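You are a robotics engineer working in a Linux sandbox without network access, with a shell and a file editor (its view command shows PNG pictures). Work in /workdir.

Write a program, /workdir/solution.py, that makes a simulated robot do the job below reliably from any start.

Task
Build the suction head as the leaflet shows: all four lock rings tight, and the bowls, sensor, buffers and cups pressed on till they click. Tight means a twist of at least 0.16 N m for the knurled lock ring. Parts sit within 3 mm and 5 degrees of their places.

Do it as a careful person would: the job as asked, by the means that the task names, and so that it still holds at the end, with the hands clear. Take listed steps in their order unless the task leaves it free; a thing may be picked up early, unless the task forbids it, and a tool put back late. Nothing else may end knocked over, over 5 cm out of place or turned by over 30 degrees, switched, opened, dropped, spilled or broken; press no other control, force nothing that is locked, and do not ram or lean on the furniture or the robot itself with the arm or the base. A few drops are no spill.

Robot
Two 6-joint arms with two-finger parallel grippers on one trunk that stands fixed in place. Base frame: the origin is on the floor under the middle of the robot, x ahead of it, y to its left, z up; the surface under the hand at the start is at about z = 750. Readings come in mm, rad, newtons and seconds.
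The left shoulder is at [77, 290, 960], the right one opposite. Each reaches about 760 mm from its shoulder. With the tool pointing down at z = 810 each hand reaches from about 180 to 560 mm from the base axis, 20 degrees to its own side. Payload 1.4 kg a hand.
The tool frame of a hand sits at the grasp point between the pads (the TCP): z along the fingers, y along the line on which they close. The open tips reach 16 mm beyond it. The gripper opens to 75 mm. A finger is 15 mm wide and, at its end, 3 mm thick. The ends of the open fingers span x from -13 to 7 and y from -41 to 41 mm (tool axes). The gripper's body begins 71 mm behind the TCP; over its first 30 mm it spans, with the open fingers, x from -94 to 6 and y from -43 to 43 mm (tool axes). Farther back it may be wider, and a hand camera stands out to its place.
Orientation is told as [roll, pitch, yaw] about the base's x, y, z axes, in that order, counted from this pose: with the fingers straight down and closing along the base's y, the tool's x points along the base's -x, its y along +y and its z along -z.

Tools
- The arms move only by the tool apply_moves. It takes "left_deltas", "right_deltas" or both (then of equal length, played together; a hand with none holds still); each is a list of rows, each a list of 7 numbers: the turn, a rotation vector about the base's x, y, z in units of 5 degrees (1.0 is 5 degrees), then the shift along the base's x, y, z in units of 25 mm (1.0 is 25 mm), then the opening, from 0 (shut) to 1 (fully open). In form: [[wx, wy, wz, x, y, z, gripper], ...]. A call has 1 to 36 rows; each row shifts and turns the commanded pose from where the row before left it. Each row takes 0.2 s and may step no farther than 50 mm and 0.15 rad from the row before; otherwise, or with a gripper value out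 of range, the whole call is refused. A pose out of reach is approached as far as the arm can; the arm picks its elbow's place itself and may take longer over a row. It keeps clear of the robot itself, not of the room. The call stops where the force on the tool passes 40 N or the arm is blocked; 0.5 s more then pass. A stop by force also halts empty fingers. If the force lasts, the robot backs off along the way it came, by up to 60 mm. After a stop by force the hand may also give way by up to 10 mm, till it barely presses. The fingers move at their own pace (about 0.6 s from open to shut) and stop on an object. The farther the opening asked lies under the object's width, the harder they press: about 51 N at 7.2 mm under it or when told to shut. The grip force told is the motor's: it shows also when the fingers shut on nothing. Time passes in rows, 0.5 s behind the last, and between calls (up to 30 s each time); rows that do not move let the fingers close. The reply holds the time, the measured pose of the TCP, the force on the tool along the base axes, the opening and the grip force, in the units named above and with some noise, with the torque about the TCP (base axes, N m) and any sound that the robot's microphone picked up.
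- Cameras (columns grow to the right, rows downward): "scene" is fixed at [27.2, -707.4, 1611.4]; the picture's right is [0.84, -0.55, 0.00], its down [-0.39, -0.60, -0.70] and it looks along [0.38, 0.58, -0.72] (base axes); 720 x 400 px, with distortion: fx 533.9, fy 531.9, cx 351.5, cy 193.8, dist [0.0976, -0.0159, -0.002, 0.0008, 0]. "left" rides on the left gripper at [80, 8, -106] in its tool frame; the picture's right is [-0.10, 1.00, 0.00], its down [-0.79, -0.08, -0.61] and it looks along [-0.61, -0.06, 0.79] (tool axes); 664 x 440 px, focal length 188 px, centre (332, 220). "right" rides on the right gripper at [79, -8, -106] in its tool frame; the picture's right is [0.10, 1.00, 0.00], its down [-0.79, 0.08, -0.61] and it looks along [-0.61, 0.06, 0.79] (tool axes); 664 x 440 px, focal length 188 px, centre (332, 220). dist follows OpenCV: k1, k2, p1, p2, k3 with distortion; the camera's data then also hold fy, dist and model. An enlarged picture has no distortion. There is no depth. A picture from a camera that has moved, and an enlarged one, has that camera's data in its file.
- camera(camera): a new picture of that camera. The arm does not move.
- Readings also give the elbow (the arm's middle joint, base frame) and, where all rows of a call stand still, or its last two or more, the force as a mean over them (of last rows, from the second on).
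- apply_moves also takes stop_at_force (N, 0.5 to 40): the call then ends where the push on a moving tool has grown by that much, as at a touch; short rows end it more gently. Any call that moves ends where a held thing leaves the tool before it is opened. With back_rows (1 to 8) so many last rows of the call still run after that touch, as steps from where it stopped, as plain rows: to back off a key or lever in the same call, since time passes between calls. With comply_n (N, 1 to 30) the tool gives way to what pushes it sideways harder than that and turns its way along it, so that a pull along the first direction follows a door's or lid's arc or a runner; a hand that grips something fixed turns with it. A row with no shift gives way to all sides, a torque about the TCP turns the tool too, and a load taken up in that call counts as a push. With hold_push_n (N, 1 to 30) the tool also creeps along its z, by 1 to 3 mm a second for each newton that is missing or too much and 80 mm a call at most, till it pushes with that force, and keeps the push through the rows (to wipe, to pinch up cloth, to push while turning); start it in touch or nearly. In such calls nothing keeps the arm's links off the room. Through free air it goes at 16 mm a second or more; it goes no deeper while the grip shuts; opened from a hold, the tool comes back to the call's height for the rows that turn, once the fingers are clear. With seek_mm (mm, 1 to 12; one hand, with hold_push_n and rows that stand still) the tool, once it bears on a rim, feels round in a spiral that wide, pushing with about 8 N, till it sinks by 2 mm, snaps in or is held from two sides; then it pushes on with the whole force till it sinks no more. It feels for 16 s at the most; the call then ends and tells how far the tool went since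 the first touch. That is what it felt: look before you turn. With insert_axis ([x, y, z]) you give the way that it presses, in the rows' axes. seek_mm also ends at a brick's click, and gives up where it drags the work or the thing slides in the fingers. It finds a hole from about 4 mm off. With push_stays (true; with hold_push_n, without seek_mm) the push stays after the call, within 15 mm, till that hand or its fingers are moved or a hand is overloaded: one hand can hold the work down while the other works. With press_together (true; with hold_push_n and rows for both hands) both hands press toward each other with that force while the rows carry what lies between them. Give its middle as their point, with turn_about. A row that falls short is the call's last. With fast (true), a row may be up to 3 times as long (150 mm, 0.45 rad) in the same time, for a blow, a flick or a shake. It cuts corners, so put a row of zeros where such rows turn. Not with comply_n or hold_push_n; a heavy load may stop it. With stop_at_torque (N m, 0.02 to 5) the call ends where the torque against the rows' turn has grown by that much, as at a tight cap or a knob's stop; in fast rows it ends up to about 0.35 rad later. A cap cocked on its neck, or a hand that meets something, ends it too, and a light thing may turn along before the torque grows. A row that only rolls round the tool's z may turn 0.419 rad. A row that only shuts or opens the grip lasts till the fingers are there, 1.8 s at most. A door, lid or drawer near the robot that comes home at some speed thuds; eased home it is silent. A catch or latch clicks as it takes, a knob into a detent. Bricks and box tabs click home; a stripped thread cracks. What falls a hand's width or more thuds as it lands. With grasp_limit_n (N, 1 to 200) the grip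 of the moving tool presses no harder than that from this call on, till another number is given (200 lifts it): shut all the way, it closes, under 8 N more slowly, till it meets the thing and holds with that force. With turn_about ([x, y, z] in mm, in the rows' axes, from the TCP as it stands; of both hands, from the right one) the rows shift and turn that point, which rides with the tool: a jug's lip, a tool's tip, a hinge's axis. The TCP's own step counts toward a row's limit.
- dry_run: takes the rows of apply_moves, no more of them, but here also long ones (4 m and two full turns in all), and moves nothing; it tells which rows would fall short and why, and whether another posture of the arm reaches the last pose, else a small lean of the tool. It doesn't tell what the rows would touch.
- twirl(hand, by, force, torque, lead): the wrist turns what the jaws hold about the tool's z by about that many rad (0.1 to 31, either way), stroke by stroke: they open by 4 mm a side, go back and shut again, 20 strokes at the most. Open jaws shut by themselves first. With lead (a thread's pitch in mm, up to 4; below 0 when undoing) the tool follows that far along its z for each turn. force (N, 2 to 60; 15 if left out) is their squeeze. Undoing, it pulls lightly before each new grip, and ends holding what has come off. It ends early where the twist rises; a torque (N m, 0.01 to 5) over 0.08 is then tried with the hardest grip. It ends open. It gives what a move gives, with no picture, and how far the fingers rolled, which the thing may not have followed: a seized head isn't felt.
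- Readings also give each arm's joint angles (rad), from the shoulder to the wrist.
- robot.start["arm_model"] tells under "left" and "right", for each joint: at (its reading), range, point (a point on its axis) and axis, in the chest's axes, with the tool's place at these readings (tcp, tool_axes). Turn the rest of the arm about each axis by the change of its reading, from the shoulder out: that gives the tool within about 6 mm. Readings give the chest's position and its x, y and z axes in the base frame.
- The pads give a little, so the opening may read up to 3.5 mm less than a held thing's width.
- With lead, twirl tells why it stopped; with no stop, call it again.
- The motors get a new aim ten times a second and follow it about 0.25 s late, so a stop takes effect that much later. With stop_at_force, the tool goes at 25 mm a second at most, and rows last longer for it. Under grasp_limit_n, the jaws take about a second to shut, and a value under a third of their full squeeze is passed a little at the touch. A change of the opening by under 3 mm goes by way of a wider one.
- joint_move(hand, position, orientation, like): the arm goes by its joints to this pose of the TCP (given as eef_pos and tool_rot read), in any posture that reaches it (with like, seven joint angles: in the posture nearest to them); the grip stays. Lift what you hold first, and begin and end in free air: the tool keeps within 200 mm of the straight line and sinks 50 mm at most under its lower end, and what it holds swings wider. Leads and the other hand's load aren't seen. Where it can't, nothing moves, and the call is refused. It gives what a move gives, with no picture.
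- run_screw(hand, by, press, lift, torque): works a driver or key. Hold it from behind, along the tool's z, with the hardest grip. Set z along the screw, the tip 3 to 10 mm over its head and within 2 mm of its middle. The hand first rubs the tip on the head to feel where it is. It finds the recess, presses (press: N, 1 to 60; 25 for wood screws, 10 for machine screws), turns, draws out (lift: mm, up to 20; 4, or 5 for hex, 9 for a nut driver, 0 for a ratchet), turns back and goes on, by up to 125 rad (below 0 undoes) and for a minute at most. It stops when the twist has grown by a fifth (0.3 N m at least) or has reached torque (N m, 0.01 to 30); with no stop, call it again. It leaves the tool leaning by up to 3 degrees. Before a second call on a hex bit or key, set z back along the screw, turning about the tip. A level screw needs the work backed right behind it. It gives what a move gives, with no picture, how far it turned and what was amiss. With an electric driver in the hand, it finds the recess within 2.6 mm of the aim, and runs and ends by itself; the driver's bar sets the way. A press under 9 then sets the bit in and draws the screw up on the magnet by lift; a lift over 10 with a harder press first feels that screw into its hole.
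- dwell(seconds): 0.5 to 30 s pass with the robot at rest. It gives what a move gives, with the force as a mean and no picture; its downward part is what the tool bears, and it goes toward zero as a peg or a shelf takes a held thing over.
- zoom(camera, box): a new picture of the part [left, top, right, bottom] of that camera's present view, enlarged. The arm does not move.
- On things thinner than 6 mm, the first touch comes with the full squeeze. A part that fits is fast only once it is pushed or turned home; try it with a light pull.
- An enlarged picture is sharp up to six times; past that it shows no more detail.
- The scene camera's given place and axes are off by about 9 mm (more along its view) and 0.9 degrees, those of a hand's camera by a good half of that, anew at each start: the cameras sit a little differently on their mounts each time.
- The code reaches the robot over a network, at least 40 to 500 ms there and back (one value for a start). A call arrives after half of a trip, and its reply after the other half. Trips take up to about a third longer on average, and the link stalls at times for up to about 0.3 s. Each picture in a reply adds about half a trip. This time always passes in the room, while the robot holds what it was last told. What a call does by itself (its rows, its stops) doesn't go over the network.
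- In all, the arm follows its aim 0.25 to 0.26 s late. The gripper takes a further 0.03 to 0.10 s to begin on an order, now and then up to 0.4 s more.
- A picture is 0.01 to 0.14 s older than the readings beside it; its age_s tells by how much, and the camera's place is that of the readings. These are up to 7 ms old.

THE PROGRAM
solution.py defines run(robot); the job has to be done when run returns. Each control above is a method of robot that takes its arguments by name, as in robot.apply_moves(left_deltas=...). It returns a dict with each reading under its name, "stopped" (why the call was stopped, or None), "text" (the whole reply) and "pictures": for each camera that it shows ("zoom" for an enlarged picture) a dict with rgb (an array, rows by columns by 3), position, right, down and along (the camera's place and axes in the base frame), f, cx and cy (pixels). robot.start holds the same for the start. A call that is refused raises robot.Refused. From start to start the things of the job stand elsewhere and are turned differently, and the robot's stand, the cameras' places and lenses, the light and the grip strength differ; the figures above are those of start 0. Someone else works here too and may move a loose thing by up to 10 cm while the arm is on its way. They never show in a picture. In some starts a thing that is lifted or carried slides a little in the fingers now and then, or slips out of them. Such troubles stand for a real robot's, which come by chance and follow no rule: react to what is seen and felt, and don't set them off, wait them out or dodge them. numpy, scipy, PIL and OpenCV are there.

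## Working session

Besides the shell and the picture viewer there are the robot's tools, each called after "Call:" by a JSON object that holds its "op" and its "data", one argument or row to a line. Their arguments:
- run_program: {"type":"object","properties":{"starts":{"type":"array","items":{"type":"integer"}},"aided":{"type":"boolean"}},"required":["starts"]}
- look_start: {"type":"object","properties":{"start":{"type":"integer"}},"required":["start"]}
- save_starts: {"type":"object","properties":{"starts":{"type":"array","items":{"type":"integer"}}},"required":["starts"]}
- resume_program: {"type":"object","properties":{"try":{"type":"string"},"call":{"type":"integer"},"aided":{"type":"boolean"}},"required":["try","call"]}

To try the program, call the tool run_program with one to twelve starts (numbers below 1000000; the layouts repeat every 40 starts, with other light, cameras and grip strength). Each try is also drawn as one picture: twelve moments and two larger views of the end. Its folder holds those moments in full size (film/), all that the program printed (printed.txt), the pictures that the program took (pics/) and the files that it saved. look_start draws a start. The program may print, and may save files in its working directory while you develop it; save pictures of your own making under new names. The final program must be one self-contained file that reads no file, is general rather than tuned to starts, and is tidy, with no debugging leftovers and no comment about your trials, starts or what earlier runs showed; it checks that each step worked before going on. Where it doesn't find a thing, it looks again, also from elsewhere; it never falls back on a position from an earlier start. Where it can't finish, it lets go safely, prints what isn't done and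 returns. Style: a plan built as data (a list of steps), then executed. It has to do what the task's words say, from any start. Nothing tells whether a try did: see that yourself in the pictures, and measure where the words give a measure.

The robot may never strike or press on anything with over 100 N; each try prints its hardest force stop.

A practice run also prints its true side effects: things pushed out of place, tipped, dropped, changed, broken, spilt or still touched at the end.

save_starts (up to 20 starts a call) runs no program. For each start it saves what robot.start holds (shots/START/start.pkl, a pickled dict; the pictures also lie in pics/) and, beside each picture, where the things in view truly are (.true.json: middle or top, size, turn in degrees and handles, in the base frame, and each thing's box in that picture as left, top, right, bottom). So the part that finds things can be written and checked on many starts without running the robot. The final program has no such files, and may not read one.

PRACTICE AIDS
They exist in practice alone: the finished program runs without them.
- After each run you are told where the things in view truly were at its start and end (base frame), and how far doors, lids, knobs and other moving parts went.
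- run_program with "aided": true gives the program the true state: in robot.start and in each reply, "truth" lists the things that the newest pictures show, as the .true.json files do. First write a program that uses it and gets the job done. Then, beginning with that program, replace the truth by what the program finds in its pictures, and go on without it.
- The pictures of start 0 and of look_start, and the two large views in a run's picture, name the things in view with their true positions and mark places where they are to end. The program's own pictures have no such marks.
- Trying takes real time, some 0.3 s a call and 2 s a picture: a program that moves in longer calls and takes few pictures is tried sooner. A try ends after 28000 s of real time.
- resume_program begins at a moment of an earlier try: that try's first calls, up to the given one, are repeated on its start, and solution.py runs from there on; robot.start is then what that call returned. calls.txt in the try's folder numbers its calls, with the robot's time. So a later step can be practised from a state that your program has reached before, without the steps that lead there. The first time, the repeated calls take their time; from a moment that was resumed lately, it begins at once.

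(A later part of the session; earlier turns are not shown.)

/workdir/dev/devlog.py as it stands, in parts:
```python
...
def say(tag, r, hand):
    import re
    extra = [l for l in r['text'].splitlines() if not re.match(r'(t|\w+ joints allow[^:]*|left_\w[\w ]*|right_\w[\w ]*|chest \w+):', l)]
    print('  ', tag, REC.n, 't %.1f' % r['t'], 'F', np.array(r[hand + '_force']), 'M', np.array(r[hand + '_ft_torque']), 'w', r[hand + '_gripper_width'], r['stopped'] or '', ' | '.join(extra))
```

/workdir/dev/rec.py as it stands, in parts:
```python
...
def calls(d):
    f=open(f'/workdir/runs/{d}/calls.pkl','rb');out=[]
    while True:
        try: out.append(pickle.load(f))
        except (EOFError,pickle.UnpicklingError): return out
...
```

View /workdir/tmp/a.png

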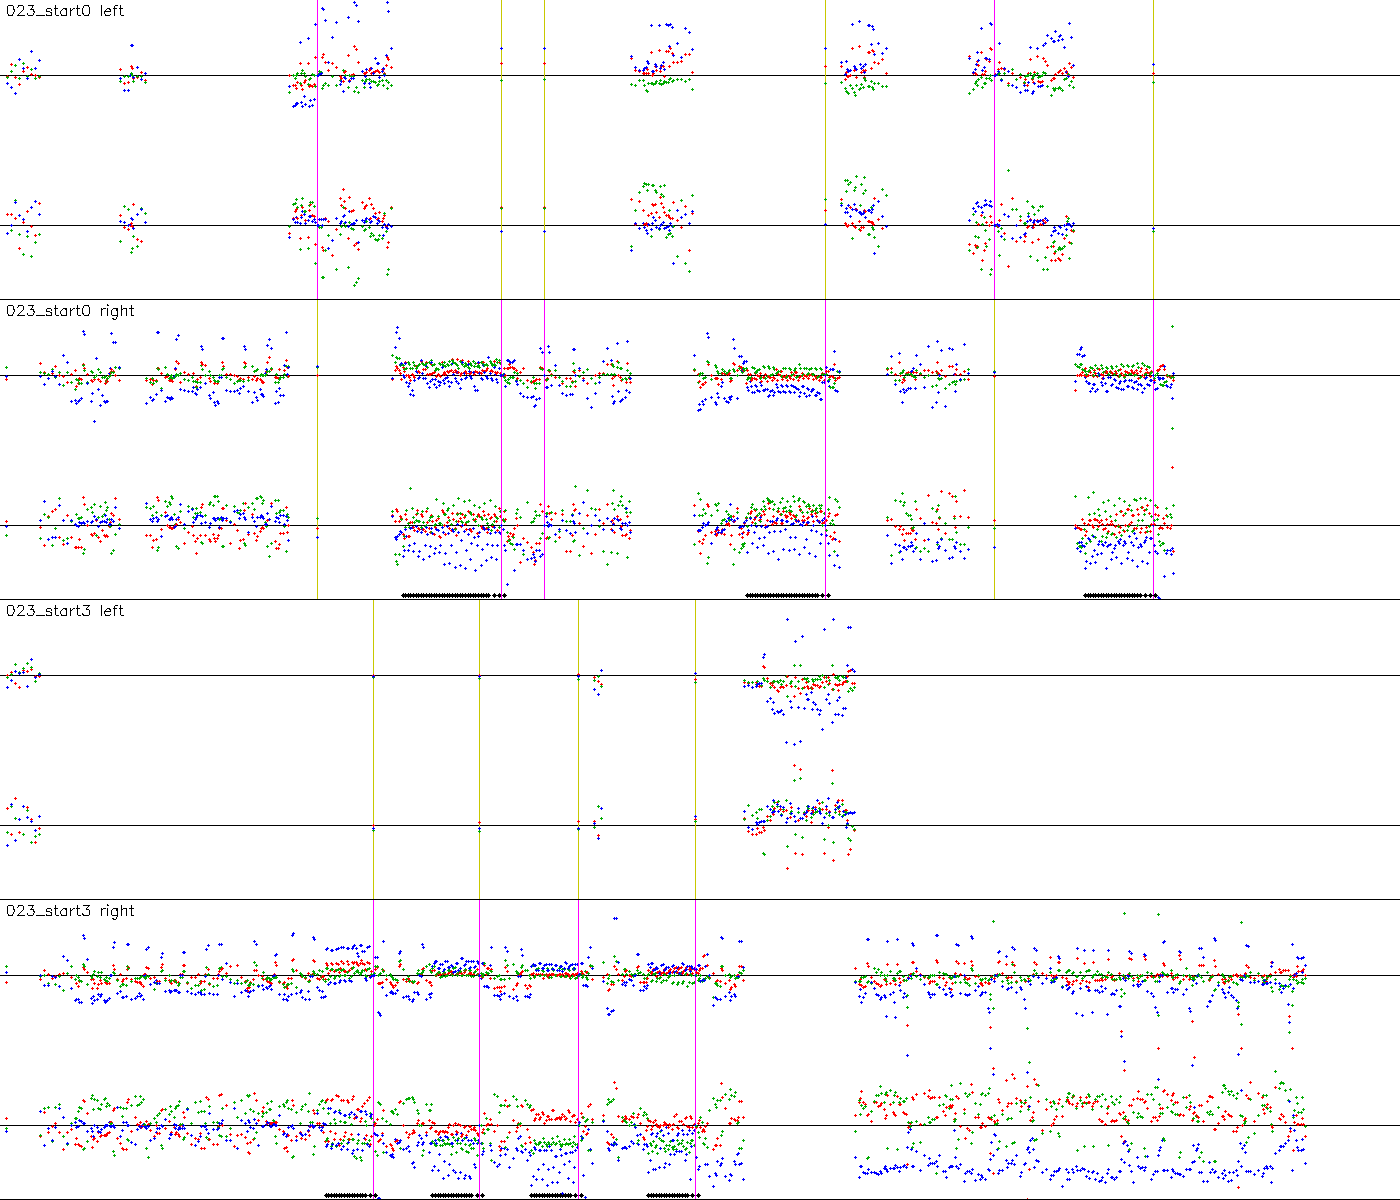

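```bash
cd /workdir && cat src/c_xshape.py src/e_search.py
```

```text
# ---------------------------------------------------------------- the parts' shapes

class Shape:
    """A body of revolution, in a frame that has its origin in the middle of its foot.

    The profile runs in (radius, height) from the foot up the outside; creases are those of its
    circles that show as edges; lying is its tilt when it has fallen over; its colour begins at bare.
    """

    CELL = 0.1
    MARKS = 48

    def __init__(self, colour, profile, creases, lying=90, bare=-1):
        self.colour, self.lying, self.bare = colour, lying * DEG, bare
        self.profile = np.array([(0, 0), *profile, (0, profile[-1][1])], float)
        self.creases = np.array(creases, float)
        self.radius, self.length = self.profile.max(0)
        self.middle = self.length / 2 * Z
        self.section = np.zeros((int(self.length / self.CELL) + 12, int(self.radius / self.CELL) + 12), np.uint8)
        cv2.fillPoly(self.section, [np.round(self.profile / self.CELL + [0, 5]).astype(np.int32)], 1)
        self.section = cv2.erode(self.section, np.ones((5, 5), np.uint8))
        corners = cv2.convexHull(self.profile.astype(np.float32))[:, 0]
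        self.hull = np.concatenate([arc_points((0, 0, z), r, 16, np.pi / 16)[0] for r, z in corners if r])
        self.sketches = {}

    def placed(self, centres, axes):
        """The poses that have these middles and axes."""
        return pose_of(frame_along(axes), centres - axes * self.length / 2)

    def hides(self, points, eye):
        """Whether the body stands between each point and the eye, all in its own frame."""
        steps = np.arange(0.7, self.length + self.radius, 1.0)[:, None]
        march = points[:, None] + unit(eye - points)[:, None] * steps
        rows = np.clip(march[..., 2] / self.CELL + 5.5, 0, self.section.shape[0] - 1)
        columns = np.clip(np.hypot(march[..., 0], march[..., 1]) / self.CELL, 0, self.section.shape[1] - 1)
        return self.section[rows.astype(int), columns.astype(int)].any(1)

    def outline(self, eye, spacing):
        """Points and tangents of the edges that show from an eye in the body's own frame."""
        pieces = [arc_points((0, 0, z), r, int(2 * np.pi * r / spacing) + 4) for r, z in self.creases]
        away, facing = np.hypot(eye[0], eye[1]), np.arctan2(eye[1], eye[0])
        for (r0, z0), (r1, z1) in zip(self.profile, self.profile[1:]):
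            if z1 - z0 < 2:
                continue
            cosine = (r0 + (r1 - r0) / (z1 - z0) * (eye[2] - z0)) / max(away, 1e-6)
            if abs(cosine) < 0.95:
                for out in level(facing + np.array([-1, 1]) * np.arccos(cosine)):
                    count = int((z1 - z0) / spacing) + 1
                    pieces.append(line_points(r0 * out + z0 * Z, r1 * out + z1 * Z, count, 0.5 / count))
        points, tangents = joined(pieces)
        shown = ~self.hides(points, eye)
        return points[shown], tangents[shown]

    def sketch(self, slant, distance):
        """Marks on the outline for an eye on the body's x side, measured from its middle: their
        points and tangents, and the way out of the silhouette for those that lie on it."""
        key = (round(slant / (3 * DEG)), round(np.log(distance) * 3))
        if key not in self.sketches:
            eye = self.middle + np.exp(key[1] / 3) * (turn(key[0] * 3 * DEG * Y) @ Z)
            points, tangents = self.outline(eye, 1.0)
            rays = unit(points - eye)
            normals = unit(np.cross(tangents, rays))
            misses = [~self.hides(points + side * normals + self.length * rays * 0.7, eye)
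                      & ~self.hides(points + side * normals, eye) for side in (1.5, -1.5)]
            outward = normals * ((1.0 * misses[0] - misses[1]) * (points[:, 2] > self.bare))[:, None]
            kept = np.arange(len(points)) if self.colour != "red" else np.flatnonzero(outward.any(1))
            kept = kept[np.linspace(0, len(kept) - 1, self.MARKS).astype(int)]
            self.sketches[key] = np.array([points[kept] - self.middle, tangents[kept], outward[kept]])
        return self.sketches[key]

    def score(self, views, centres, axes):
        """How well the views bear out guesses: several middles (axes, middles, 3) for each axis."""
        total = weights = whole = 0
        anchors = centres.mean(1)
        for view in views:
            maps = view.maps(anchors.mean(0))
            sight = view.eye - anchors
            slants, distances = angle_between(unit(sight), axes), np.linalg.norm(sight, axis=1)
            sketches = np.array([self.sketch(*seen) for seen in zip(slants, distances)])
            points, tangents, outward = np.swapaxes(sketches, 0, 1) @ np.swapaxes(frame_toward(axes, sight), 1, 2)
            points = points + anchors[:, None]
            pixels = view.project(points)
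            along = view.project(points + 0.1 * tangents) - pixels
            across = np.round(np.arctan2(along[..., 0], -along[..., 1]) * 8 / np.pi).astype(np.int32) % 8
            out = (view.project(points + 2.2 * outward) - pixels).astype(np.float32)[:, None]
            moves = (view.project(centres) - view.project(anchors)[:, None]).astype(np.float32)
            marks = pixels.astype(np.float32)[:, None] + moves[:, :, None]
            cells = maps.cells(marks)
            clear = ~(crosses_box(points, view.eye, PLATE) | crosses_box(points, view.eye, BAR))
            shown = maps.open.ravel()[cells] & clear[:, None]
            rim = shown & outward.any(-1)[:, None]
            colour = maps.colour(self.colour).ravel()
            edges = (maps.near.ravel()[cells * 8 + across[:, None]] * shown).sum(-1) / 255
            inside, outside = ((colour[maps.cells(marks + side * out)] * rim).sum(-1) / (rim.sum(-1) + 0.5)
                               for side in (-1, 1))
            count = shown.sum(-1)
            if self.colour in ("pale", "cool"):
                fit = edges * (0.5 + 0.5 * inside)
            else:
                share = 0.6 if self.colour == "red" else 0.3
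                fit = (1 - share) * edges * (0.15 + 0.85 * inside) + share * count * (inside - outside)
            sharpness = min(view.scale_at(anchors.mean(0)), 3.0)
            total, weights = total + sharpness * fit, weights + sharpness * count
            whole += sharpness * self.MARKS / 2
        return total / np.maximum(weights + 8, max(whole, 45))

    def lying_axes(self, count):
        return np.cos(self.lying) * Z + np.sin(self.lying) * level(np.arange(count) * 2 * np.pi / count)

    def resting_score(self, views, centres, axes):
        """The guesses set on the ground, and their scores, less a handicap where they need something to lean on."""
        centres = self.resting(centres, axes)
        off = np.abs(angle_between(axes, Z)[:, None] - [0, self.lying, np.pi]).min(1)
        return centres, self.score(views, centres, axes) - 0.08 * ramp(off, 0.1, 0.4)[:, None]

    def search(self, views, pose, spread, rests=False, rounds=5):
        """Improve a rough pose by trying guesses around it; spread is in mm and rad.
        With rests, the guesses lie on the ground.  Gives the best pose and its score."""
        generator = np.random.default_rng(0)
        centre, axis = carry(pose, self.middle), pose[:3, 2]
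        for narrow in 0.62 ** np.arange(rounds):
            tips = generator.standard_normal((24 if spread[1] else 1, 3)) * spread[1] * narrow
            shifts = generator.standard_normal((len(tips), 100 if spread[1] else 400, 3)) * spread[0] * narrow
            tips[0] = shifts[0, 0] = 0
            axes, centres = unit(axis + tips), centre + shifts
            centres, scores = self.resting_score(views, centres, axes) if rests else (
                centres, self.score(views, centres, axes))
            best = np.unravel_index(np.argmax(scores), scores.shape)
            centre, axis = centres[best], axes[best[0]]
        return self.placed(centre, axis), scores[best]

    def slipped(self, view, pose, tool, leans):
        """The pose to which the body has slid or swung between the pads, or leant toward one of
        them by one of these degrees, if the view clearly shows one."""
        tips = np.array([(swing, lean) for swing in range(-30, 31, 3) for lean in leans], float)
        turns = turn(tips * DEG @ [tool[:3, 1], unit(np.cross(tool[:3, 1], pose[:3, 2]))])
        pad, slides = carry(tool, 10 * Z), np.arange(-12, 12.1, 0.5)
        across = unit(np.cross(tool[:3, 1], pad - view.eye))
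        axes = turns @ pose[:3, 2]
        centres = (pad + turns @ (carry(pose, self.middle) - pad))[:, None] + slides[:, None] * across
        unlikely = (np.minimum(0.04 * np.hypot(tips[:, :1], tips[:, 1:]), 0.27)
                    + 0.1 * (np.abs(slides) > 1.5) + 0.004 * np.abs(slides))
        scores = self.score([view], centres, axes) - unlikely
        best = np.unravel_index(np.argmax(scores), scores.shape)
        print('  slipped %.2f' % (scores + unlikely)[best], tips[best[0]], slides[best[1]], 'SLID' * int(unlikely[best] > 0.1))  # DEV
        return self.placed(centres[best], axes[best[0]]) if unlikely[best] > 0.1 else None

    def resting(self, centres, axes):
        """These middles (axes, middles, 3), at the height where the body touches the ground."""
        hull = (self.hull - self.middle) @ np.swapaxes(frame_toward(axes, Z + 1e-3 * X), 1, 2)
        lifts = ground_height(centres[:, :, None, :2] + hull[:, None, :, :2]) - hull[:, None, :, 2]
        return np.concatenate([centres[..., :2], lifts.max(-1)[..., None]], -1)

    def fit(self, views, pose, spread, expected=None, depth=5.0):
        """Fit a pose to the edges in the views; spread is the covariance of the expected pose.

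        Each view may be off a little across its sight and by depth along it, for a body's
        size tells its distance poorly.  Gives the pose and the share of its edges found.
        """
        expected = pose if expected is None else expected
        sights = [unit(pose[:3, 3] - view.eye) for view in views]
        prior = np.linalg.inv(block_diag(spread, *(0.12 * np.eye(3) + depth ** 2 * np.outer(way, way) for way in sights)))
        images, slack = [self.picture_of(view, pose) for view in views], np.zeros((len(views), 3))
        for reach in (1.4, 0.8, 0.5):
            rows = []
            for view, image, shift, own in zip(views, images, slack, np.eye(len(views))):
                seen = shifted(pose, shift)
                points, tangents = self.outline(carry(inverse(seen), view.eye), 1.2)
                points, tangents = carry(seen, points), tangents @ seen[:3, :3].T
                pixel = 1 / view.scale_at(seen[:3, 3])
                offsets, strength, pull = view.edges(points, tangents, max(reach / pixel, 2), image)
                rows.append((np.c_[pull, np.cross(points - seen[:3, 3], pull), np.kron(own, pull)] * pixel,
                             offsets * pixel, ramp(strength, 0.4, 2.0), view.shows(view.project(points))))
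            slopes, offsets, trust, shown = joined(rows)
            scale = max(0.15, reach / 4)
            step = robust_solve(slopes, offsets, trust / (2 * scale) ** 2, scale, prior,
                                np.r_[step_between(pose, expected), -slack.ravel()])[0]
            pose, slack = nudged(pose, step[:6]), slack + step[6:].reshape(-1, 3)
        found = (np.abs(offsets - slopes @ step) < 0.3) * trust
        return pose, found.sum() / max(shown.sum(), 30)

    def picture_of(self, view, pose):
        """The image whose edges are the body's: for a spring, its red with the gaps closed."""
        if self.colour != "red":
            return view.image
        size = 2 * int(2.5 * view.scale_at(pose[:3, 3])) + 1
        brush = cv2.getStructuringElement(cv2.MORPH_ELLIPSE, (size, size))
        closed = cv2.morphologyEx((100 * colour_map(view.image, "red")).astype(np.uint8), cv2.MORPH_CLOSE, brush)
        return cv2.GaussianBlur(closed.astype(np.float32), (0, 0), 1.0)


SHAPES = {
    "spring": Shape("red", [(6, 0), (7.15, 1.2), (7.15, 24.8), (6, 26)], [(7.0, 1.2), (7.1, 24.8)]),
    "ring": Shape("cool", [(8, 0), (8, 3.5), (12.9, 3.5), (12.9, 15)],
                  [(8, 0), (12.7, 3.5), (12.7, 15), (4.3, 15), (4.3, 0)]),
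    "filter": Shape("pale", [(9.4, 0), (10, 0.6), (10, 23.4), (9.4, 24)],
                    [(10, 0.6), (10, 23.4), (4.4, 23), (4.4, 1), (9.4, 24), (9.4, 0)]),
    "bowl": Shape("cool", [(16.5, 0), (16.5, 35), (14.5, 37)], [(16.5, 0), (16.5, 6), (16.3, 35.5)]),
    "sensor": Shape("orange", [(4.9, 0), (5.9, 1), (5.9, 14), (9, 14), (9, 59), (8, 60)],
                    [(5.6, 0.4), (9, 14), (9, 20), (8.8, 59.4)], bare=21),
    "buffer": Shape("yellow", [(3.2, 0), (4, 0.8), (4, 14), (9, 14), (9, 47), (7.4, 54.3), (4, 56)],
                    [(3.7, 0.3), (9, 14), (7.4, 54.3)], bare=13.9),
    "cup": Shape("dark", [(10, 0), (10, 14.5), (15.5, 18.5), (11, 22), (16.5, 26), (11.5, 29.5), (20, 35), (20, 36)],
                 [(10, 0), (15.5, 18.5), (16.5, 26), (20, 35.6)], 75),
}
# ---------------------------------------------------------------- finding things

@dataclass(eq=False)
class Part:
    kind: str
    pose: np.ndarray
    plain: bool = False  # its pose is known well enough to grip it
    fitted: bool = False  # it is in its place on the plate
    failures: int = 0

    @property
    def shape(self):
        return SHAPES[self.kind]

    @property
    def middle(self):
        return carry(self.pose, self.shape.middle)

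    @property
    def axis(self):
        return self.pose[:3, 2]

    @property
    def hull(self):
        return carry(self.pose, self.shape.hull)

    @property
    def solid(self):
        return Solid.rod(self.pose[:3, 3], self.axis, self.shape.radius, self.shape.length)

    def hide_in(self, views):
        for view in views:
            view.hide(self.hull, int(0.8 * view.scale_at(self.middle)) + 1)

    def score(self, views):
        return self.shape.score(views, self.middle[None, None], self.axis[None])[0, 0]

    def overlaps(self, other):
        return other.solid.distance(self.middle[None])[0] < 0.6 * self.shape.radius


def views_of(views, point, most=4):
    """The views that show a point best."""
    probes = point + np.array([(x, y, 0) for x in (-14, 0, 14) for y in (-14, 0, 14)])
    worth = [view.shows(view.project(probes)).mean() * min(view.scale_at(point), 3) for view in views]
    return [views[index] for index in np.argsort(worth)[::-1][:most] if worth[index] > 0.15]


def busy_patches(views, low, high, leaflet):
    """The middles of the patches of ground where the views show edges that nothing explains,
    the busiest first, and how busy they are."""
    x, y = np.meshgrid(*(np.arange(a + PATCH / 2, b, PATCH) for a, b in zip(low, high)))
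    points = np.c_[x.ravel(), y.ravel(), np.zeros(x.size)]
    points[:, 2] = ground_height(points) + 10
    points = points[leaflet.distance(points) > 6]
    total, count = np.zeros(len(points)), np.zeros(len(points))
    for view in views:
        ahead = view.on_level(view.size / 2, 0)
        maps = view.maps(ahead)
        scale = view.scale_at(ahead) / maps.shrink
        ridges = (np.maximum(maps.ridges - 0.3, 0) + 0.3 * maps.colour("red")) * maps.open
        marks, tangents = fixture_outline(view.eye)
        lines = view.project(marks[:, None] + tangents[:, None] * [[-6], [6]]) / maps.shrink
        cv2.polylines(ridges, list(lines[(lines > -1e3).all((1, 2))].astype(np.int32)), False, 0, 4)
        sheet = view.project(leaflet.corners[:4]) / maps.shrink
        if (sheet > -1e3).all():
            cv2.fillConvexPoly(ridges, cv2.convexHull(sheet.astype(np.int32)), 0)
        cells = maps.cells(view.project(points))
        ridges, shown = (cv2.GaussianBlur(image, (0, 0), 9 * scale).ravel()[cells] * view.within(view.project(points))
                         for image in (ridges, maps.open.astype(np.float32)))
        total += np.sqrt(ridges * scale * shown)
        count += shown
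    busy = total / (count + 0.4)
    order = np.argsort(-busy)
    return points[order], busy[order]


def best_guess(views, shape, patch, axes, steps):
    """The best of a grid of resting poses in a patch, and its score."""
    grid = (np.arange(steps) + 0.5) * PATCH / steps - PATCH / 2
    centres = patch + np.array([(x, y, 0) for x in grid for y in grid])
    centres, scores = shape.resting_score(views, np.tile(centres, (len(axes), 1, 1)), axes)
    best = np.unravel_index(np.argmax(scores), scores.shape)
    return shape.placed(centres[best], axes[best[0]]), scores[best]


def all_axes(count):
    """Directions spread evenly over the sphere."""
    heights = 1 - (2 * np.arange(count) + 1) / count
    return level(2.39996 * np.arange(count)) * np.sqrt(1 - heights ** 2)[:, None] + heights[:, None] * Z


def find_parts(views, wanted, known, refuted, leaflet, area, eager):
    """Find up to so many parts of each kind in an area, besides the known ones and those refuted
    twice: first those that stand, then, where edges are left over, those that lean or lie.
    Grey parts that lie are easily mistaken, so only an eager search takes faint ones."""
    wanted, found = dict(wanted), []
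    for part in known:
        part.hide_in(views)
    for steps, tilt, hidden in ((10, 0, post_solids()), (8, 12 * DEG, [Solid.box(LABEL)])):
        for view in views:
            for solid in hidden:
                view.hide(solid.corners, 1)
        kinds = [kind for kind in wanted if wanted[kind]]
        most = 200 // max(len(kinds), 2) if tilt else 200
        patches, busy = busy_patches(views, *area, leaflet) if kinds else ([], np.zeros(0))
        patches = [(patch, views_of(views, patch)) for patch in patches[:min(most, (busy > 0.06).sum())]]
        guesses = []
        print('  patches', len(patches), [(*p[:2].astype(int).tolist(), round(float(b), 2)) for (p, _), b in zip(patches, busy)] if tilt else '')  # DEV
        for kind in kinds:
            shape = SHAPES[kind]
            axes = np.r_[all_axes(100), shape.lying_axes(30)] if tilt else Z[None]
            rough = [(*best_guess(seen, shape, patch, axes, steps), seen) for patch, seen in patches if seen]
            for pose, score, seen in sorted(rough, key=lambda guess: -guess[1])[:3 * wanted[kind] + 2]:
                if score > 0.2:
                    pose, score = shape.search(seen, pose, (2.0, tilt), True, 4)
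                    grey = shape.colour in ("pale", "cool") and not eager
                    doubt = max(0.15 * (len(seen) < 2), (0.03 + 0.1 * grey) * (tilt > 0))
                    guesses.append((score - doubt, doubt, Part(kind, pose), seen))
        for score, doubt, part, seen in sorted(guesses, key=lambda guess: -guess[0]):
            print('  guess', part.kind, part.middle, part.pose[:3, 2], round(score, 2), len(seen)) if score > 0.3 and tilt else 0  # DEV
            doubt += 0.12 * (sum(other.kind == part.kind for other in known + found) >= COUNTS[part.kind])
            if (wanted[part.kind] and not any(part.overlaps(other) for other in known + found)
                    and sum(part.kind == other.kind and part.overlaps(other) for other in refuted) < 2
                    and leaflet.distance(part.hull).min() > -10 and part.score(seen) > SURE + doubt):
                wanted[part.kind] -= 1
                part.plain = score > 0.68 and not tilt and on_open_mat(part.middle)
                found.append(part)
                part.hide_in(views)
    return found


def leaflet_solid(views=()):
    """The leaflet and its stand, fitted to the views; without views, all the room it may take."""
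    lean, half, height = turn(28 * DEG * Y), 208, 300
    if not views:
        return Solid.box([[0, -260, 0], [200, 330, height + 10]], pose_of(lean, [105, 0, TABLE_Z]))
    corners = np.array([(0, -half, 0), (0, half, 0), (0, half, height), (0, -half, height)]) @ lean.T
    points, tangents = joined([line_points(a, b, 20) for a, b in zip(corners, np.roll(corners, -1, 0))])
    generator, best = np.random.default_rng(0), np.array([145, 35, 0.0])
    for number, narrow in enumerate((1, 0.15, 0.09, 0.05, 0.03)):
        tries = best + generator.standard_normal((300 if number else 3000, 3)) * [35, 50, 0.12] * narrow
        poses = pose_of(turn(tries[:, 2:] * Z), tries * [1, 1, 0] + TABLE_Z * Z)
        scores = sum(view.edge_score(carry(poses, points), tangents, 2 if number < 3 else 1) for view in views)
        best, pose = tries[np.argmax(scores)], poses[np.argmax(scores)]
    return Solid.box([[-8, -half - 12, 0], [150, half + 12, height + 10]], pose @ pose_of(lean))
```

```bash
cd /workdir/runs && ls | tr '\n' ' '; echo; for r in *; do if [ -f $r/dev.txt ]; then a=$(grep -c -E 'left the tool|slipped from' $r/dev.txt); b=$(grep -c 'SLID' $r/dev.txt); p=$(grep -c '^pick' $r/dev.txt); g=$(grep -c -E 'gone from|not seen at one' $r/dev.txt); echo "$r picks $p out $a slid $b gone $g"; fi; done | awk '$3>0' | column -c 200
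```

```text
002_start1 003_start1 004_start1 005_start1 006_start0 006_start1 006_start2 006_start3 007_start1 007_start41 008_start1 008_start41 008_start81 009_start12 010_start0 010_start18 010_start2 011_start1 011_start11 012_start1 013_start1 014_start5 014_start6 015_start5 015_start6 016_start3 016_start5 016_start7 016_start8 017_start5 018_start3 018_start5 018_start7 018_start8 019_start3 019_start5 019_start7 020_start0 020_start1 020_start3 020_start5 020_start7 020_start8 021_start10 021_start11 021_start14 021_start17 021_start18 021_start19 021_start2 021_start3 021_start7 022_start10 022_start11 022_start12 022_start13 022_start17 022_start19 022_start2 022_start4 022_start7 022_start8 022_start9 023_start0 023_start10 023_start11 023_start13 023_start15 023_start18 023_start19 023_start3 023_start5 023_start6 023_start7 023_start9 bash: column: command not found
```

```bash
cd /workdir/runs && for r in *; do if [ -f $r/dev.txt ]; then a=$(grep -c -E 'left the tool|slipped from' $r/dev.txt); b=$(grep -c 'SLID' $r/dev.txt); p=$(grep -c '^pick' $r/dev.txt); g=$(grep -c -E 'gone from|not seen at one' $r/dev.txt); echo "$r $p $a $b $g"; fi; done | awk '$2>0 {printf "%s p%d out%d slid%d gone%d | ", $1,$2,$3,$4,$5}'; echo; grep -E 'left the tool|slipped from' */dev.txt | cut -c1-170
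```

```text
014_start5 p1 out0 slid0 gone0 | 014_start6 p1 out0 slid0 gone0 | 015_start5 p4 out0 slid0 gone0 | 015_start6 p1 out0 slid0 gone0 | 016_start3 p2 out0 slid0 gone0 | 016_start5 p2 out0 slid0 gone0 | 016_start8 p3 out0 slid0 gone0 | 018_start3 p18 out0 slid8 gone3 | 018_start5 p15 out0 slid0 gone0 | 018_start7 p15 out0 slid0 gone6 | 018_start8 p1 out0 slid1 gone0 | 020_start0 p7 out0 slid0 gone0 | 020_start1 p7 out0 slid0 gone0 | 020_start3 p6 out0 slid1 gone0 | 020_start5 p13 out0 slid0 gone2 | 020_start7 p18 out0 slid0 gone6 | 020_start8 p8 out0 slid0 gone1 | 021_start11 p2 out0 slid0 gone0 | 021_start14 p4 out0 slid0 gone1 | 021_start17 p2 out0 slid0 gone0 | 021_start18 p8 out0 slid0 gone0 | 021_start19 p1 out0 slid0 gone0 | 021_start2 p1 out0 slid0 gone0 | 021_start3 p1 out0 slid0 gone0 | 021_start7 p2 out0 slid0 gone0 | 022_start10 p4 out0 slid0 gone0 | 022_start11 p2 out0 slid0 gone7 | 022_start12 p2 out0 slid0 gone0 | 022_start13 p5 out0 slid0 gone0 | 022_start17 p2 out0 slid0 gone0 | 022_start19 p5 out0 slid0 gone0 | 022_start2 p1 out0 slid0 gone0 | 022_start4 p1 out0 slid0 gone0 | 022_start7 p3 out0 slid0 gone0 | 022_start8 p2 out0 slid0 gone0 | 022_start9 p7 out0 slid0 gone0 | 023_start0 p17 out3 slid0 gone2 | 023_start10 p20 out0 slid0 gone0 | 023_start11 p20 out0 slid0 gone0 | 023_start13 p22 out0 slid1 gone1 | 023_start15 p23 out0 slid0 gone1 | 023_start18 p22 out0 slid1 gone1 | 023_start19 p20 out0 slid1 gone0 | 023_start3 p20 out0 slid0 gone1 | 023_start5 p19 out0 slid0 gone0 | 023_start6 p20 out0 slid0 gone0 | 023_start7 p22 out0 slid0 gone0 | 023_start9 p19 out0 slid0 gone0 | 
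017_start5/dev.txt:   cmd -96.0 yaw -93.5 176 t 354.4 F [-1.1 -1.   0.7] M [ 0.01 -0.03 -0.06] w 0.0 stopped in row 4 (right hand): the held thing left the tool; the comm
023_start0/dev.txt:slip on the ring at (38.0, 95.0): the arm was stopped in row 2 (left hand): the held thing left the tool; the commanded pose is now the measured one
023_start0/dev.txt:slip on the ring at (38.0, -95.0): the ring has slipped from the fingers
023_start0/dev.txt:slip on the ring at (-38.0, 95.0): the arm was stopped in row 1 (left hand): the held thing left the tool; the commanded pose is now the measured one
```

```bash
cd /workdir/runs && for r in 023_start3 023_start13 023_start15 023_start10 023_start5 023_start0; do echo == $r; awk '/^STEP/{s=$0} /^pick/{p=$0} /  over/{o=$0} /  lower/{l=$0} /NOT IN/{print substr(s,1,50) " |" o " |" l " |" $0}' $r/dev.txt | cut -c1-230; done
```

```text
== 023_start3
STEP 13 slip on the filter at (30.0, -31.0) t 993. |  over [-0.61  0.28  0.51] [0.07 0.14] |  lower [ 29.72 -31.07  19.09] [2.0, -2.7, 6.9] False |  NOT IN 0
STEP 13 slip on the filter at (30.0, -31.0) t 993. |  over [-0.08 -0.34 -0.79] [-0.04  0.61] |  lower [ 34.07 -37.54  19.53] [-4.9, 6.6, 3.4] False |  NOT IN 0
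STEP 13 slip on the filter at (30.0, -31.0) t 993. |  over [ 0.68  0.25 -0.39] [ 0.02 -0.48] |  lower [ 36.13 -37.75  19.91] [2.6, -3.5, 4.0] False |  NOT IN 1.8
STEP 13 slip on the filter at (30.0, -31.0) t 993. |  over [ 0.22 -0.1   1.62] [-0.03 -0.37] |  lower [ 28.9  -30.4   17.66] [1.6, -3.3, 5.6] False |  NOT IN -1.8
STEP 13 slip on the filter at (30.0, -31.0) t 993. |  over [0.57 0.26 0.66] [ 0.47 -0.52] |  lower [ 37.2  -38.6   15.74] [-4.0, 6.1, 1.9] False |  NOT IN 3.6
STEP 14 press on the bowl at (30.0, 31.0) t 1099.2 |  over [ 0.35 -0.16  0.62] [0.   0.15] |  lower [26.97 29.37  5.93] [0.8, 0.3, 6.8] False |  NOT IN 0
STEP 14 press on the bowl at (30.0, 31.0) t 1099.2 |  over [-0.48 -0.32 -0.52] [-0.08 -0.07] |  lower [27.53 29.81  6.18] [4.3, 1.6, 8.1] False |  NOT IN 0
STEP 18 press on the buffer at (-34.0, -46.0) t 12 |  over [-0.35 -0.21  0.77] [0.25 0.3 ] |  lower [-35.43 -46.82  -2.61] [3.3, 0.7, 8.7] False |  NOT IN 0
STEP 18 press on the buffer at (-34.0, -46.0) t 12 |  over [ 0.02 -0.18 -0.44] [0.31 0.26] |  lower [-34.71 -46.62  -2.73] [2.2, 0.5, 8.6] False |  NOT IN 0
STEP 18 press on the buffer at (-34.0, -46.0) t 12 |  over [-0.46 -0.4   0.31] [-0.13 -0.22] |  lower [-34.98 -46.54  -2.87] [3.8, -0.5, 8.9] False |  NOT IN 1.8
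STEP 18 press on the buffer at (-34.0, -46.0) t 12 |  over [-1.01 -0.13 -0.83] [0.83 0.07] |  lower [-38.66 -46.84  -3.3 ] [-0.1, -0.2, 8.8] False |  NOT IN -1.8
== 023_start13
STEP 6 slip on the ring at (38.0, -95.0) t 515.6 |  over [-0.42  0.57 -3.65] [ 0.39 -0.7 ] |  lower [ 38.85 -95.35  48.07] [0.1, 0.6, -0.8] False |  NOT IN 0
STEP 6 slip on the ring at (38.0, -95.0) t 515.6 |  over [ 0.46 -0.02  2.45] [-0.13  0.08] |  lower [ 39.64 -95.6   39.53] [5.0, -5.1, 5.2] False |  NOT IN 0
STEP 20 press on the cup at (38.0, -95.0) t 1539.0 |  over [-0.58 -0.14 -0.81] [ 0.12 -0.08] |  lower [ 37.27 -95.63  54.31] [5.8, 0.6, 8.1] False |  NOT IN 0
== 023_start15
STEP 18 press on the buffer at (-34.0, -46.0) t 13 |  over [-0.12  0.75 -2.43] [ 0.16 -0.04] |  lower [-33.12 -45.7   -1.7 ] [-0.9, -0.5, 4.2] False |  NOT IN 0
STEP 18 press on the buffer at (-34.0, -46.0) t 13 |  over [ 0.33 -0.5   2.22] [ 0.12 -0.05] |  lower [-31.71 -46.4   -0.87] [1.0, -5.7, 3.9] False |  NOT IN 0
== 023_start10
STEP 19 press on the cup at (38.0, 95.0) t 1173.3 |  over [-0.53 -0.77 -2.53] [0.25 0.16] |  lower [37.32 93.81 53.51] [-2.3, -2.4, 4.8] False |  NOT IN 0
STEP 19 press on the cup at (38.0, 95.0) t 1173.3 |  over [-0.34 -0.03  1.67] [-0.34  0.03] |  lower [37.19 94.48 54.43] [4.4, 3.6, 7.1] False |  NOT IN 0
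== 023_start5
STEP 16 press on the sensor at (-34.0, 0.0) t 983. |  over [-0.44 -0.26 -0.53] [-0.14 -0.09] |  lower [-35.16  -1.06  -1.24] [2.6, 2.6, 7.4] False |  NOT IN 0
STEP 20 press on the cup at (38.0, -95.0) t 1141.6 |  over [-0.79 -0.26  1.39] [-0.18  0.1 ] |  lower [ 36.2  -95.56  55.09] [5.8, 2.3, 9.8] False |  NOT IN 0
== 023_start0
STEP 0 slip on the spring at (38.0, 95.0) t 62.9 |  over [ 0.28 -0.79 -3.18] [0.18 0.11] |  lower [38.11 93.65 48.87] [3.6, 1.6, 2.6] False |  NOT IN 0
```

```bash
cd /workdir/runs && awk '/^STEP 13/,/^STEP 15/' 023_start3/dev.txt | grep -v -E 'land|slipped' | cut -c1-170 | head -120
```

```text
STEP 13 slip on the filter at (30.0, -31.0) t 993.1
  inspect filter 0.82 0.84 [ 0.01 -0.01 -1.  ]
pick filter [-19.78 463.21  -0.14] [0. 0. 1.] left tilt 50 cost 2.9 direct
  confirm filter 0.85 0.97 [-19.69 463.98 -12.23] moved [ 0.09  0.78 -0.09]
  confirm filter 0.77 0.81 [-19.91 465.75 -13.3 ] moved [-0.21  1.77 -1.06]
  at part [0.46 1.01 0.27]
  hold 0.67 0.62 w 18.0 [ 0.1   0.05 -0.9   0.09  0.06 -0.  ]
  hold 0.63 0.65 w 18.0 [ 0.13  0.03 -1.01  0.08 -0.07  0.  ]
  over [-3.45 -2.4  17.47] [-0.03  0.68]
    LOOSE 0.84 0.91 [ 1.36  0.84 -0.06 -0.17 -0.05  0.15]
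  hold 0.63 0.73 w 17.9 [ 0.11  0.02 -0.92  0.53 -0.2  -0.  ]
  over [1.74 1.97 1.52] [-0.01 -0.1 ]
  hold 0.65 0.72 w 17.9 [ 0.1   0.02 -0.89  0.58 -0.35 -0.  ]
  over [-1.24  2.13 -0.88] [ 0.3 -0.5]
  hold 0.64 0.78 w 17.9 [ 0.12  0.02 -1.    0.34 -0.16  0.  ]
  over [-0.61  0.28  0.51] [0.07 0.14]
  lower [ 29.72 -31.07  19.09] [2.0, -2.7, 6.9] False
  NOT IN 0
  hold 0.67 0.69 w 17.9 [ 0.06  0.02 -0.87  0.66 -0.36 -0.  ]
  over [-1.89  2.56 -2.32] [ 0.36 -1.07]
  hold 0.67 0.77 w 17.9 [ 0.08  0.03 -0.99  0.33 -0.05  0.  ]
  over [-0.08 -0.34 -0.79] [-0.04  0.61]
  lower [ 34.07 -37.54  19.53] [-4.9, 6.6, 3.4] False
  NOT IN 0
  hold 0.62 0.72 w 18.0 [ 0.1   0.03 -1.06  0.36  0.13  0.  ]
  over [ 3.43 -5.72  5.62] [-1.03  2.18]
  hold 0.63 0.69 w 18.0 [ 0.09  0.03 -1.03  0.39  0.02  0.  ]
  over [ 0.68  0.25 -0.39] [ 0.02 -0.48]
  lower [ 36.13 -37.75  19.91] [2.6, -3.5, 4.0] False
  NOT IN 1.8
  hold 0.65 0.74 w 18.0 [ 0.06  0.03 -1.01  0.21 -0.22  0.  ]
  over [ 7.82 -8.25  4.93] [-1.46  0.99]
  hold 0.63 0.81 w 18.0 [ 0.08  0.03 -0.99  0.63 -0.07  0.  ]
  over [ 1.18 -0.4   0.25] [0.2  0.13]
  hold 0.65 0.79 w 17.9 [ 0.08  0.03 -0.98  0.09  0.01  0.  ]
  over [ 0.02 -1.24  1.34] [-0.42  0.68]
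  hold 0.66 0.75 w 17.9 [ 0.06  0.03 -1.    0.38 -0.2   0.  ]
  over [ 0.22 -0.1   1.62] [-0.03 -0.37]
  lower [ 28.9  -30.4   17.66] [1.6, -3.3, 5.6] False
  NOT IN -1.8
  hold 0.64 0.74 w 17.8 [ 0.13  0.04 -0.92 -0.34  0.02  0.  ]
  over [-3.62  2.6   2.3 ] [-0.71 -0.06]
  hold 0.68 0.66 w 17.8 [ 0.15  0.02 -1.01  0.5  -0.18 -0.  ]
  over [0.57 0.26 0.66] [ 0.47 -0.52]
  lower [ 37.2  -38.6   15.74] [-4.0, 6.1, 1.9] False
  NOT IN 3.6
  hold 0.66 0.77 w 17.8 [ 0.11  0.04 -0.83 -1.31 -0.06  0.  ]
  over [10.07 -9.6   0.24] [-1.94  1.87]
  hold 0.66 0.74 w 17.8 [ 0.13  0.03 -0.95  0.08 -0.21  0.  ]
  over [-0.31  0.42 -2.58] [ 1.02 -0.95]
  lower [ 27.83 -28.99  10.73] [-2.5, 3.2, 1.9] False
  lower [ 27.71 -29.17   8.04] [-1.3, 1.8, 2.2] False
  lower [ 27.78 -29.27   8.18] [-0.9, 1.3, 1.0] False
  height filter 0.74 0.98 [ 30.03 -30.97   7.24]
CHECKPOINT 14 655
STEP 14 press on the bowl at (30.0, 31.0) t 1099.2
pick bowl [  62.22 -219.01   18.5 ] [0. 0. 1.] right tilt 10 cost 1.0 direct
  confirm bowl 0.87 0.86 [  62.19 -218.93   -0.01] moved [-0.04  0.08 -0.01]
  confirm bowl 0.84 0.84 [  62.1  -218.8    -0.03] moved [-0.09  0.13 -0.02]
  at part [-0.33  1.02 -0.37]
  hold 0.77 0.8 w 32.1 [ 0.09 -0.06  0.55 -1.88 -0.14  0.  ]
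  hold 0.75 0.77 w 32.1 [ 0.11 -0.12  0.9  -0.58 -0.15 -0.  ]
  over [-2.43  2.22  8.74] [1.85 0.24]
    LOOSE 0.93 0.98 [ 0.48 -1.52 -0.52 -0.   -0.16 -0.04]
  hold 0.74 0.78 w 32.1 [ 0.09 -0.13  0.93 -0.57 -0.26 -0.  ]
  over [ 1.13 -1.63  0.58] [-0.17  0.01]
  hold 0.76 0.79 w 32.1 [ 0.1  -0.13  0.96 -0.56 -0.16 -0.  ]
  over [ 0.35 -0.16  0.62] [0.   0.15]
  lower [28.53 29.76 20.38] [0.9, -0.2, 2.1] False
  lower [26.79 29.33  6.73] [0.7, 0.6, 2.9] False
  lower [26.97 29.37  5.93] [0.8, 0.3, 6.8] False
  NOT IN 0
  hold 0.76 0.79 w 32.1 [ 0.11 -0.13  0.94 -0.6  -0.15 -0.  ]
  over [-4.02 -1.78  3.09] [0.3  0.29]
  hold 0.76 0.8 w 32.1 [ 0.1  -0.13  0.91 -0.61 -0.24  0.  ]
  over [-0.48 -0.32 -0.52] [-0.08 -0.07]
  lower [28.61 30.28 18.44] [0.9, 0.6, 2.1] False
  lower [27.38 29.76  6.58] [1.6, 0.8, 3.8] False
  lower [27.53 29.81  6.18] [4.3, 1.6, 8.1] False
  NOT IN 0
  hold 0.75 0.79 w 32.1 [ 0.11 -0.13  0.92 -0.64 -0.19 -0.  ]
  over [-5.32 -2.07  2.6 ] [0.43 0.14]
  hold 0.76 0.77 w 32.1 [ 0.08 -0.12  0.89 -0.65 -0.35 -0.  ]
  over [-0.17 -0.32 -1.06] [ 0.19 -0.16]
  lower [30.94 30.76 20.68] [-1.3, -0.1, 1.1] False
  lower [30.43 30.6   7.13] [1.6, -0.9, 1.8] False
  lower [30.03 30.44  0.45] [-0.1, 1.1, 2.5] False
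  pushed 10 [29.41 30.9  -2.06] [-0.11 -0.21  0.67] True [2.4, -1.0, 10.1] [0.39, -0.03, -0.06] 
  eased [30.29 31.19 -0.88] [-0.9, -1.8, 0.6]
  height bowl 0.77 0.84 [30.03 30.95  0.02]
CHECKPOINT 15 704
STEP 15 press on the bowl at (30.0, -31.0) t 1165.8
```

```bash
cd /workdir/runs && awk '/^STEP 18/,/^STEP 19/' 023_start3/dev.txt | grep -v -E 'land|slipped' | cut -c1-170 | head -70; cat ../dev/fits.py
```

```text
STEP 18 press on the buffer at (-34.0, -46.0) t 1284.4
  inspect buffer 0.9 0.91 [-0.01 -0.01  1.  ]
pick buffer [-198.67  -20.84   28.09] [0. 0. 1.] right tilt 10 cost 0.1 direct
    LOOSE 0.79 0.86 [-0.93 -0.56  2.9  -0.02  0.1   0.04]
  confirm buffer 0.89 0.95 [-198.88  -20.12    0.15] moved [-0.21  0.72  0.06]
  confirm buffer 0.87 0.95 [-199.15  -19.91    0.16] moved [-0.28  0.21  0.01]
  at part [-0.88 -0.61 -0.22]
  hold 0.7 0.77 w 16.6 [ 0.05 -0.2   1.41 -0.62 -0.19  0.  ]
  hold 0.78 0.74 w 16.6 [ 0.15 -0.16  1.2  -1.09  0.17 -0.  ]
  over [ 0.97  0.03 13.45] [-0.52  0.31]
  hold 0.74 0.73 w 16.6 [ 0.18 -0.17  1.25 -0.91  0.11 -0.  ]
  over [ 0.56 -1.03  0.05] [ 0.03 -0.15]
  hold 0.78 0.76 w 16.6 [ 0.19 -0.19  1.31 -0.65  0.12 -0.  ]
  over [-0.35 -0.21  0.77] [0.25 0.3 ]
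  lower [-35.43 -46.82  -2.61] [3.3, 0.7, 8.7] False
  NOT IN 0
  hold 0.77 0.68 w 16.6 [ 0.15 -0.16  1.22 -0.99 -0.05  0.  ]
  over [-2.99 -0.85  4.64] [0.56 0.22]
  hold 0.79 0.75 w 16.6 [ 0.19 -0.17  1.28 -0.83  0.06  0.  ]
  over [ 0.02 -0.18 -0.44] [0.31 0.26]
  lower [-34.71 -46.62  -2.73] [2.2, 0.5, 8.6] False
  NOT IN 0
  hold 0.76 0.71 w 16.6 [ 0.17 -0.17  1.25 -0.87 -0.02  0.  ]
  over [-2.46 -0.88  5.35] [0.51 0.29]
  hold 0.76 0.74 w 16.6 [ 0.16 -0.16  1.22 -0.99 -0.13  0.  ]
  over [-0.46 -0.4   0.31] [-0.13 -0.22]
  lower [-34.98 -46.54  -2.87] [3.8, -0.5, 8.9] False
  NOT IN 1.8
  hold 0.77 0.68 w 16.6 [ 0.17 -0.18  1.28 -0.75 -0.06  0.  ]
  over [-0.07 -0.3   5.4 ] [0.57 0.03]
  hold 0.77 0.63 w 16.6 [ 0.17 -0.1   0.82  0.37  0.03  0.  ]
  over [-1.41 -0.54 -0.28] [1.02 0.22]
  hold 0.77 0.7 w 16.6 [ 0.18 -0.19  1.32 -0.67 -0.08  0.  ]
  over [1.23 0.86 1.14] [-1.26 -0.33]
  hold 0.78 0.63 w 16.6 [ 0.17 -0.14  1.01  0.17 -0.   -0.  ]
  over [-1.01 -0.13 -0.83] [0.83 0.07]
  lower [-38.66 -46.84  -3.3 ] [-0.1, -0.2, 8.8] False
  NOT IN -1.8
  hold 0.73 0.61 w 16.6 [ 0.12 -0.03  0.41  1.09  0.17 -0.  ]
  over [-9.93 -2.15  4.75] [2.18 0.46]
  hold 0.78 0.75 w 16.6 [ 0.18 -0.19  1.33 -0.62  0.   -0.  ]
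  over [1.65 1.26 1.82] [-1.49 -0.44]
  hold 0.78 0.72 w 16.6 [ 0.17 -0.21  1.38 -0.33 -0.03  0.  ]
  over [ 0.19  0.44 -1.  ] [0.22 0.07]
  lower [-32.63 -45.34  -7.07] [-0.1, -0.5, 5.3] False
  lower [-32.76 -45.41 -10.27] [-0.2, 0.3, 5.6] False
  pushed 10 [-33.67 -45.45 -13.97] [-0.26 -0.56  1.13] False [2.6, -0.9, 11.1] [0.05, 0.08, -0.02] 
  eased [-32.96 -45.48 -12.68] [4.2, 1.7, 2.1]
  pushed 17 [-33.84 -45.93 -17.88] [0.02 0.07 1.31] True [-0.4, -0.3, 13.9] [0.04, -0.03, -0.05] 
  eased [-32.77 -45.92 -16.58] [0.6, -0.9, 1.7]
  height buffer 0.83 0.83 [-34.03 -45.84 -13.97]
CHECKPOINT 19 871
STEP 19 press on the cup at (38.0, 95.0) t 1375.5
"""fits.py run pattern [first] [count]: tile fit pictures"""
import sys,glob,cv2,numpy as np,re
F=[f for d in sys.argv[1].split(',') for f in sorted(glob.glob(f'/workdir/runs/{d}/fits/*.jpg')) if re.search(sys.argv[2],f.split('/')[-1])]
a=int(sys.argv[3]) if len(sys.argv)>3 else 0;n=int(sys.argv[4]) if len(sys.argv)>4 else 6
print(len(F));I=[cv2.imread(f) for f in F[a:][:n]];c=2 if n<=4 else 3 if n<=9 else 4
while len(I)%c: I.append(I[0]*0)
im=np.vstack([np.hstack(I[i:i+c]) for i in range(0,len(I),c)]);k=min(1,1500/im.shape[1])
cv2.imwrite('/workdir/tmp/a.png',cv2.resize(im,None,fx=k,fy=k,interpolation=cv2.INTER_AREA))
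```

```bash
cd /workdir/dev && cat > msgs.py <<'E'
from rec import *
import sys,re,glob,collections
cnt=collections.Counter()
for d in sorted(sum((glob.glob('/workdir/runs/'+p+'*') for p in sys.argv[1:]),[])):
    run=d.split('/')[-1]
    try: C=calls(run)
    except Exception: continue
    for name,a,r in C:
        if 't' in r and name!='start':
            for l in r['text'].splitlines():
                if not re.match(r'(t|\w+ joints allow[^:]*|left_\w[\w ]*|right_\w[\w ]*|chest \w+):', l): cnt[name,re.sub(r'[-\d.]+','#',l)[:260],bool(r.get('stopped'))]+=1
for k,v in cnt.most_common(40): print(v,k)
E
python msgs.py 021 022 023
```

```text
665 ('apply_moves', 'head pan, tilt: [#, #]', False)
134 ('apply_moves', 'stops so far: #', False)
105 ('apply_moves', 'heard: snap', False)
33 ('apply_moves', 'stopped in row # (right hand): the torque grew by the amount asked; the commanded pose is now the measured one', True)
14 ('apply_moves', 'stopped in row # (left hand): the torque grew by the amount asked; the commanded pose is now the measured one', True)
9 ('apply_moves', "right hand out of reach, approached as far as the arm can: row # (row #: the arm would meet the robot's body; short by # mm and # rad)", False)
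8 ('apply_moves', 'stops so far: #', True)
6 ('apply_moves', 'stopped in row # (right hand): the arm was blocked; the commanded pose is now the measured one', True)
5 ('apply_moves', 'heard: snap', True)
5 ('apply_moves', "left hand out of reach, approached as far as the arm can: row # (row #: the arm would meet the robot's body; short by # mm and # rad)", False)
4 ('apply_moves', 'head pan, tilt: [#, #]', True)
2 ('apply_moves', 'stopped in row # (left hand): the arm was blocked; the commanded pose is now the measured one', True)
2 ('apply_moves', 'stopped in row # (left hand): the held thing left the tool; the commanded pose is now the measured one', True)
1 ('apply_moves', 'heard: thud', True)
1 ('apply_moves', 'stopped in row # (right hand): the held thing left the tool; the commanded pose is now the measured one', True)
```

```bash
cd /workdir/runs && grep -H 'blocked' 02[123]*/dev.txt | cut -c1-260; cd ../dev; python - <<'E'
from rec import *
import glob
for d in sorted(glob.glob('/workdir/runs/023*')):
    run=d.split('/')[-1]; C=calls(run)
    for n,(name,a,r) in enumerate(C):
        if 'blocked' in (r.get('stopped') or ''):
            h='left' if 'left_deltas' in a else 'right'
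            print(run,n,len(a[h+'_deltas']),r[h+'_force'],[l for l in r['text'].splitlines() if 'stop' in l or 'heard' in l])
E
```

```text
021_start11/dev.txt:  pushed 10 [39.49 94.26 47.33] [-0.15  0.36  0.  ] False [1.1, 0.2, 1.9] [0.04, -0.04, -0.02] stopped in row 12 (right hand): the arm was blocked; the commanded pose is now the measured one
021_start11/dev.txt:  pushed 17 [39.43 94.23 41.94] [-0.15  0.26 -0.  ] True [-1.1, -1.8, 3.0] [-0.12, 0.08, -0.06] stopped in row 12 (right hand): the arm was blocked; the commanded pose is now the measured one
021_start14/dev.txt:  pushed 10 [ 39.35 -95.25  46.65] [0.04 0.04 0.11] False [-0.3, -0.8, 1.8] [0.03, 0.05, 0.08] stopped in row 12 (left hand): the arm was blocked; the commanded pose is now the measured one
021_start14/dev.txt:  pushed 17 [ 38.82 -95.26  40.5 ] [-0.45 -0.57 -0.14] True [-7.4, 5.6, 0.6] [0.04, 0.02, 0.05] stopped in row 12 (left hand): the arm was blocked; the commanded pose is now the measured one
021_start19/dev.txt:  pushed 17 [37.74 96.42 42.82] [-0.06  0.09  0.3 ] True [0.2, -0.8, 3.7] [-0.09, 0.04, -0.04] stopped in row 12 (right hand): the arm was blocked; the commanded pose is now the measured one
022_start10/dev.txt:  pushed 10 [31.09 32.03  1.26] [ 0.18  0.15 -0.08] True [0.8, -0.2, 1.0] [0.08, 0.17, -0.02] stopped in row 12 (right hand): the arm was blocked; the commanded pose is now the measured one
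023_start11/dev.txt:  pushed 10 [39.03 94.97 47.27] [-0.46 -0.08  0.37] False [0.1, 0.0, 2.0] [0.04, -0.03, 0.0] stopped in row 12 (right hand): the arm was blocked; the commanded pose is now the measured one
023_start11/dev.txt:  pushed 17 [38.78 94.69 42.14] [-0.2   0.36 -0.07] True [-0.3, 0.9, 3.4] [-0.14, 0.19, -0.07] stopped in row 12 (right hand): the arm was blocked; the commanded pose is now the measured one
023_start11 878 12 [0.1, 0.0, 2.0] ['stops so far: 1', 'stopped in row 12 (right hand): the arm was blocked; the commanded pose is now the measured one']
023_start11 880 12 [-0.3, 0.9, 3.4] ['heard: snap', 'stops so far: 2', 'stopped in row 12 (right hand): the arm was blocked; the commanded pose is now the measured one']
```

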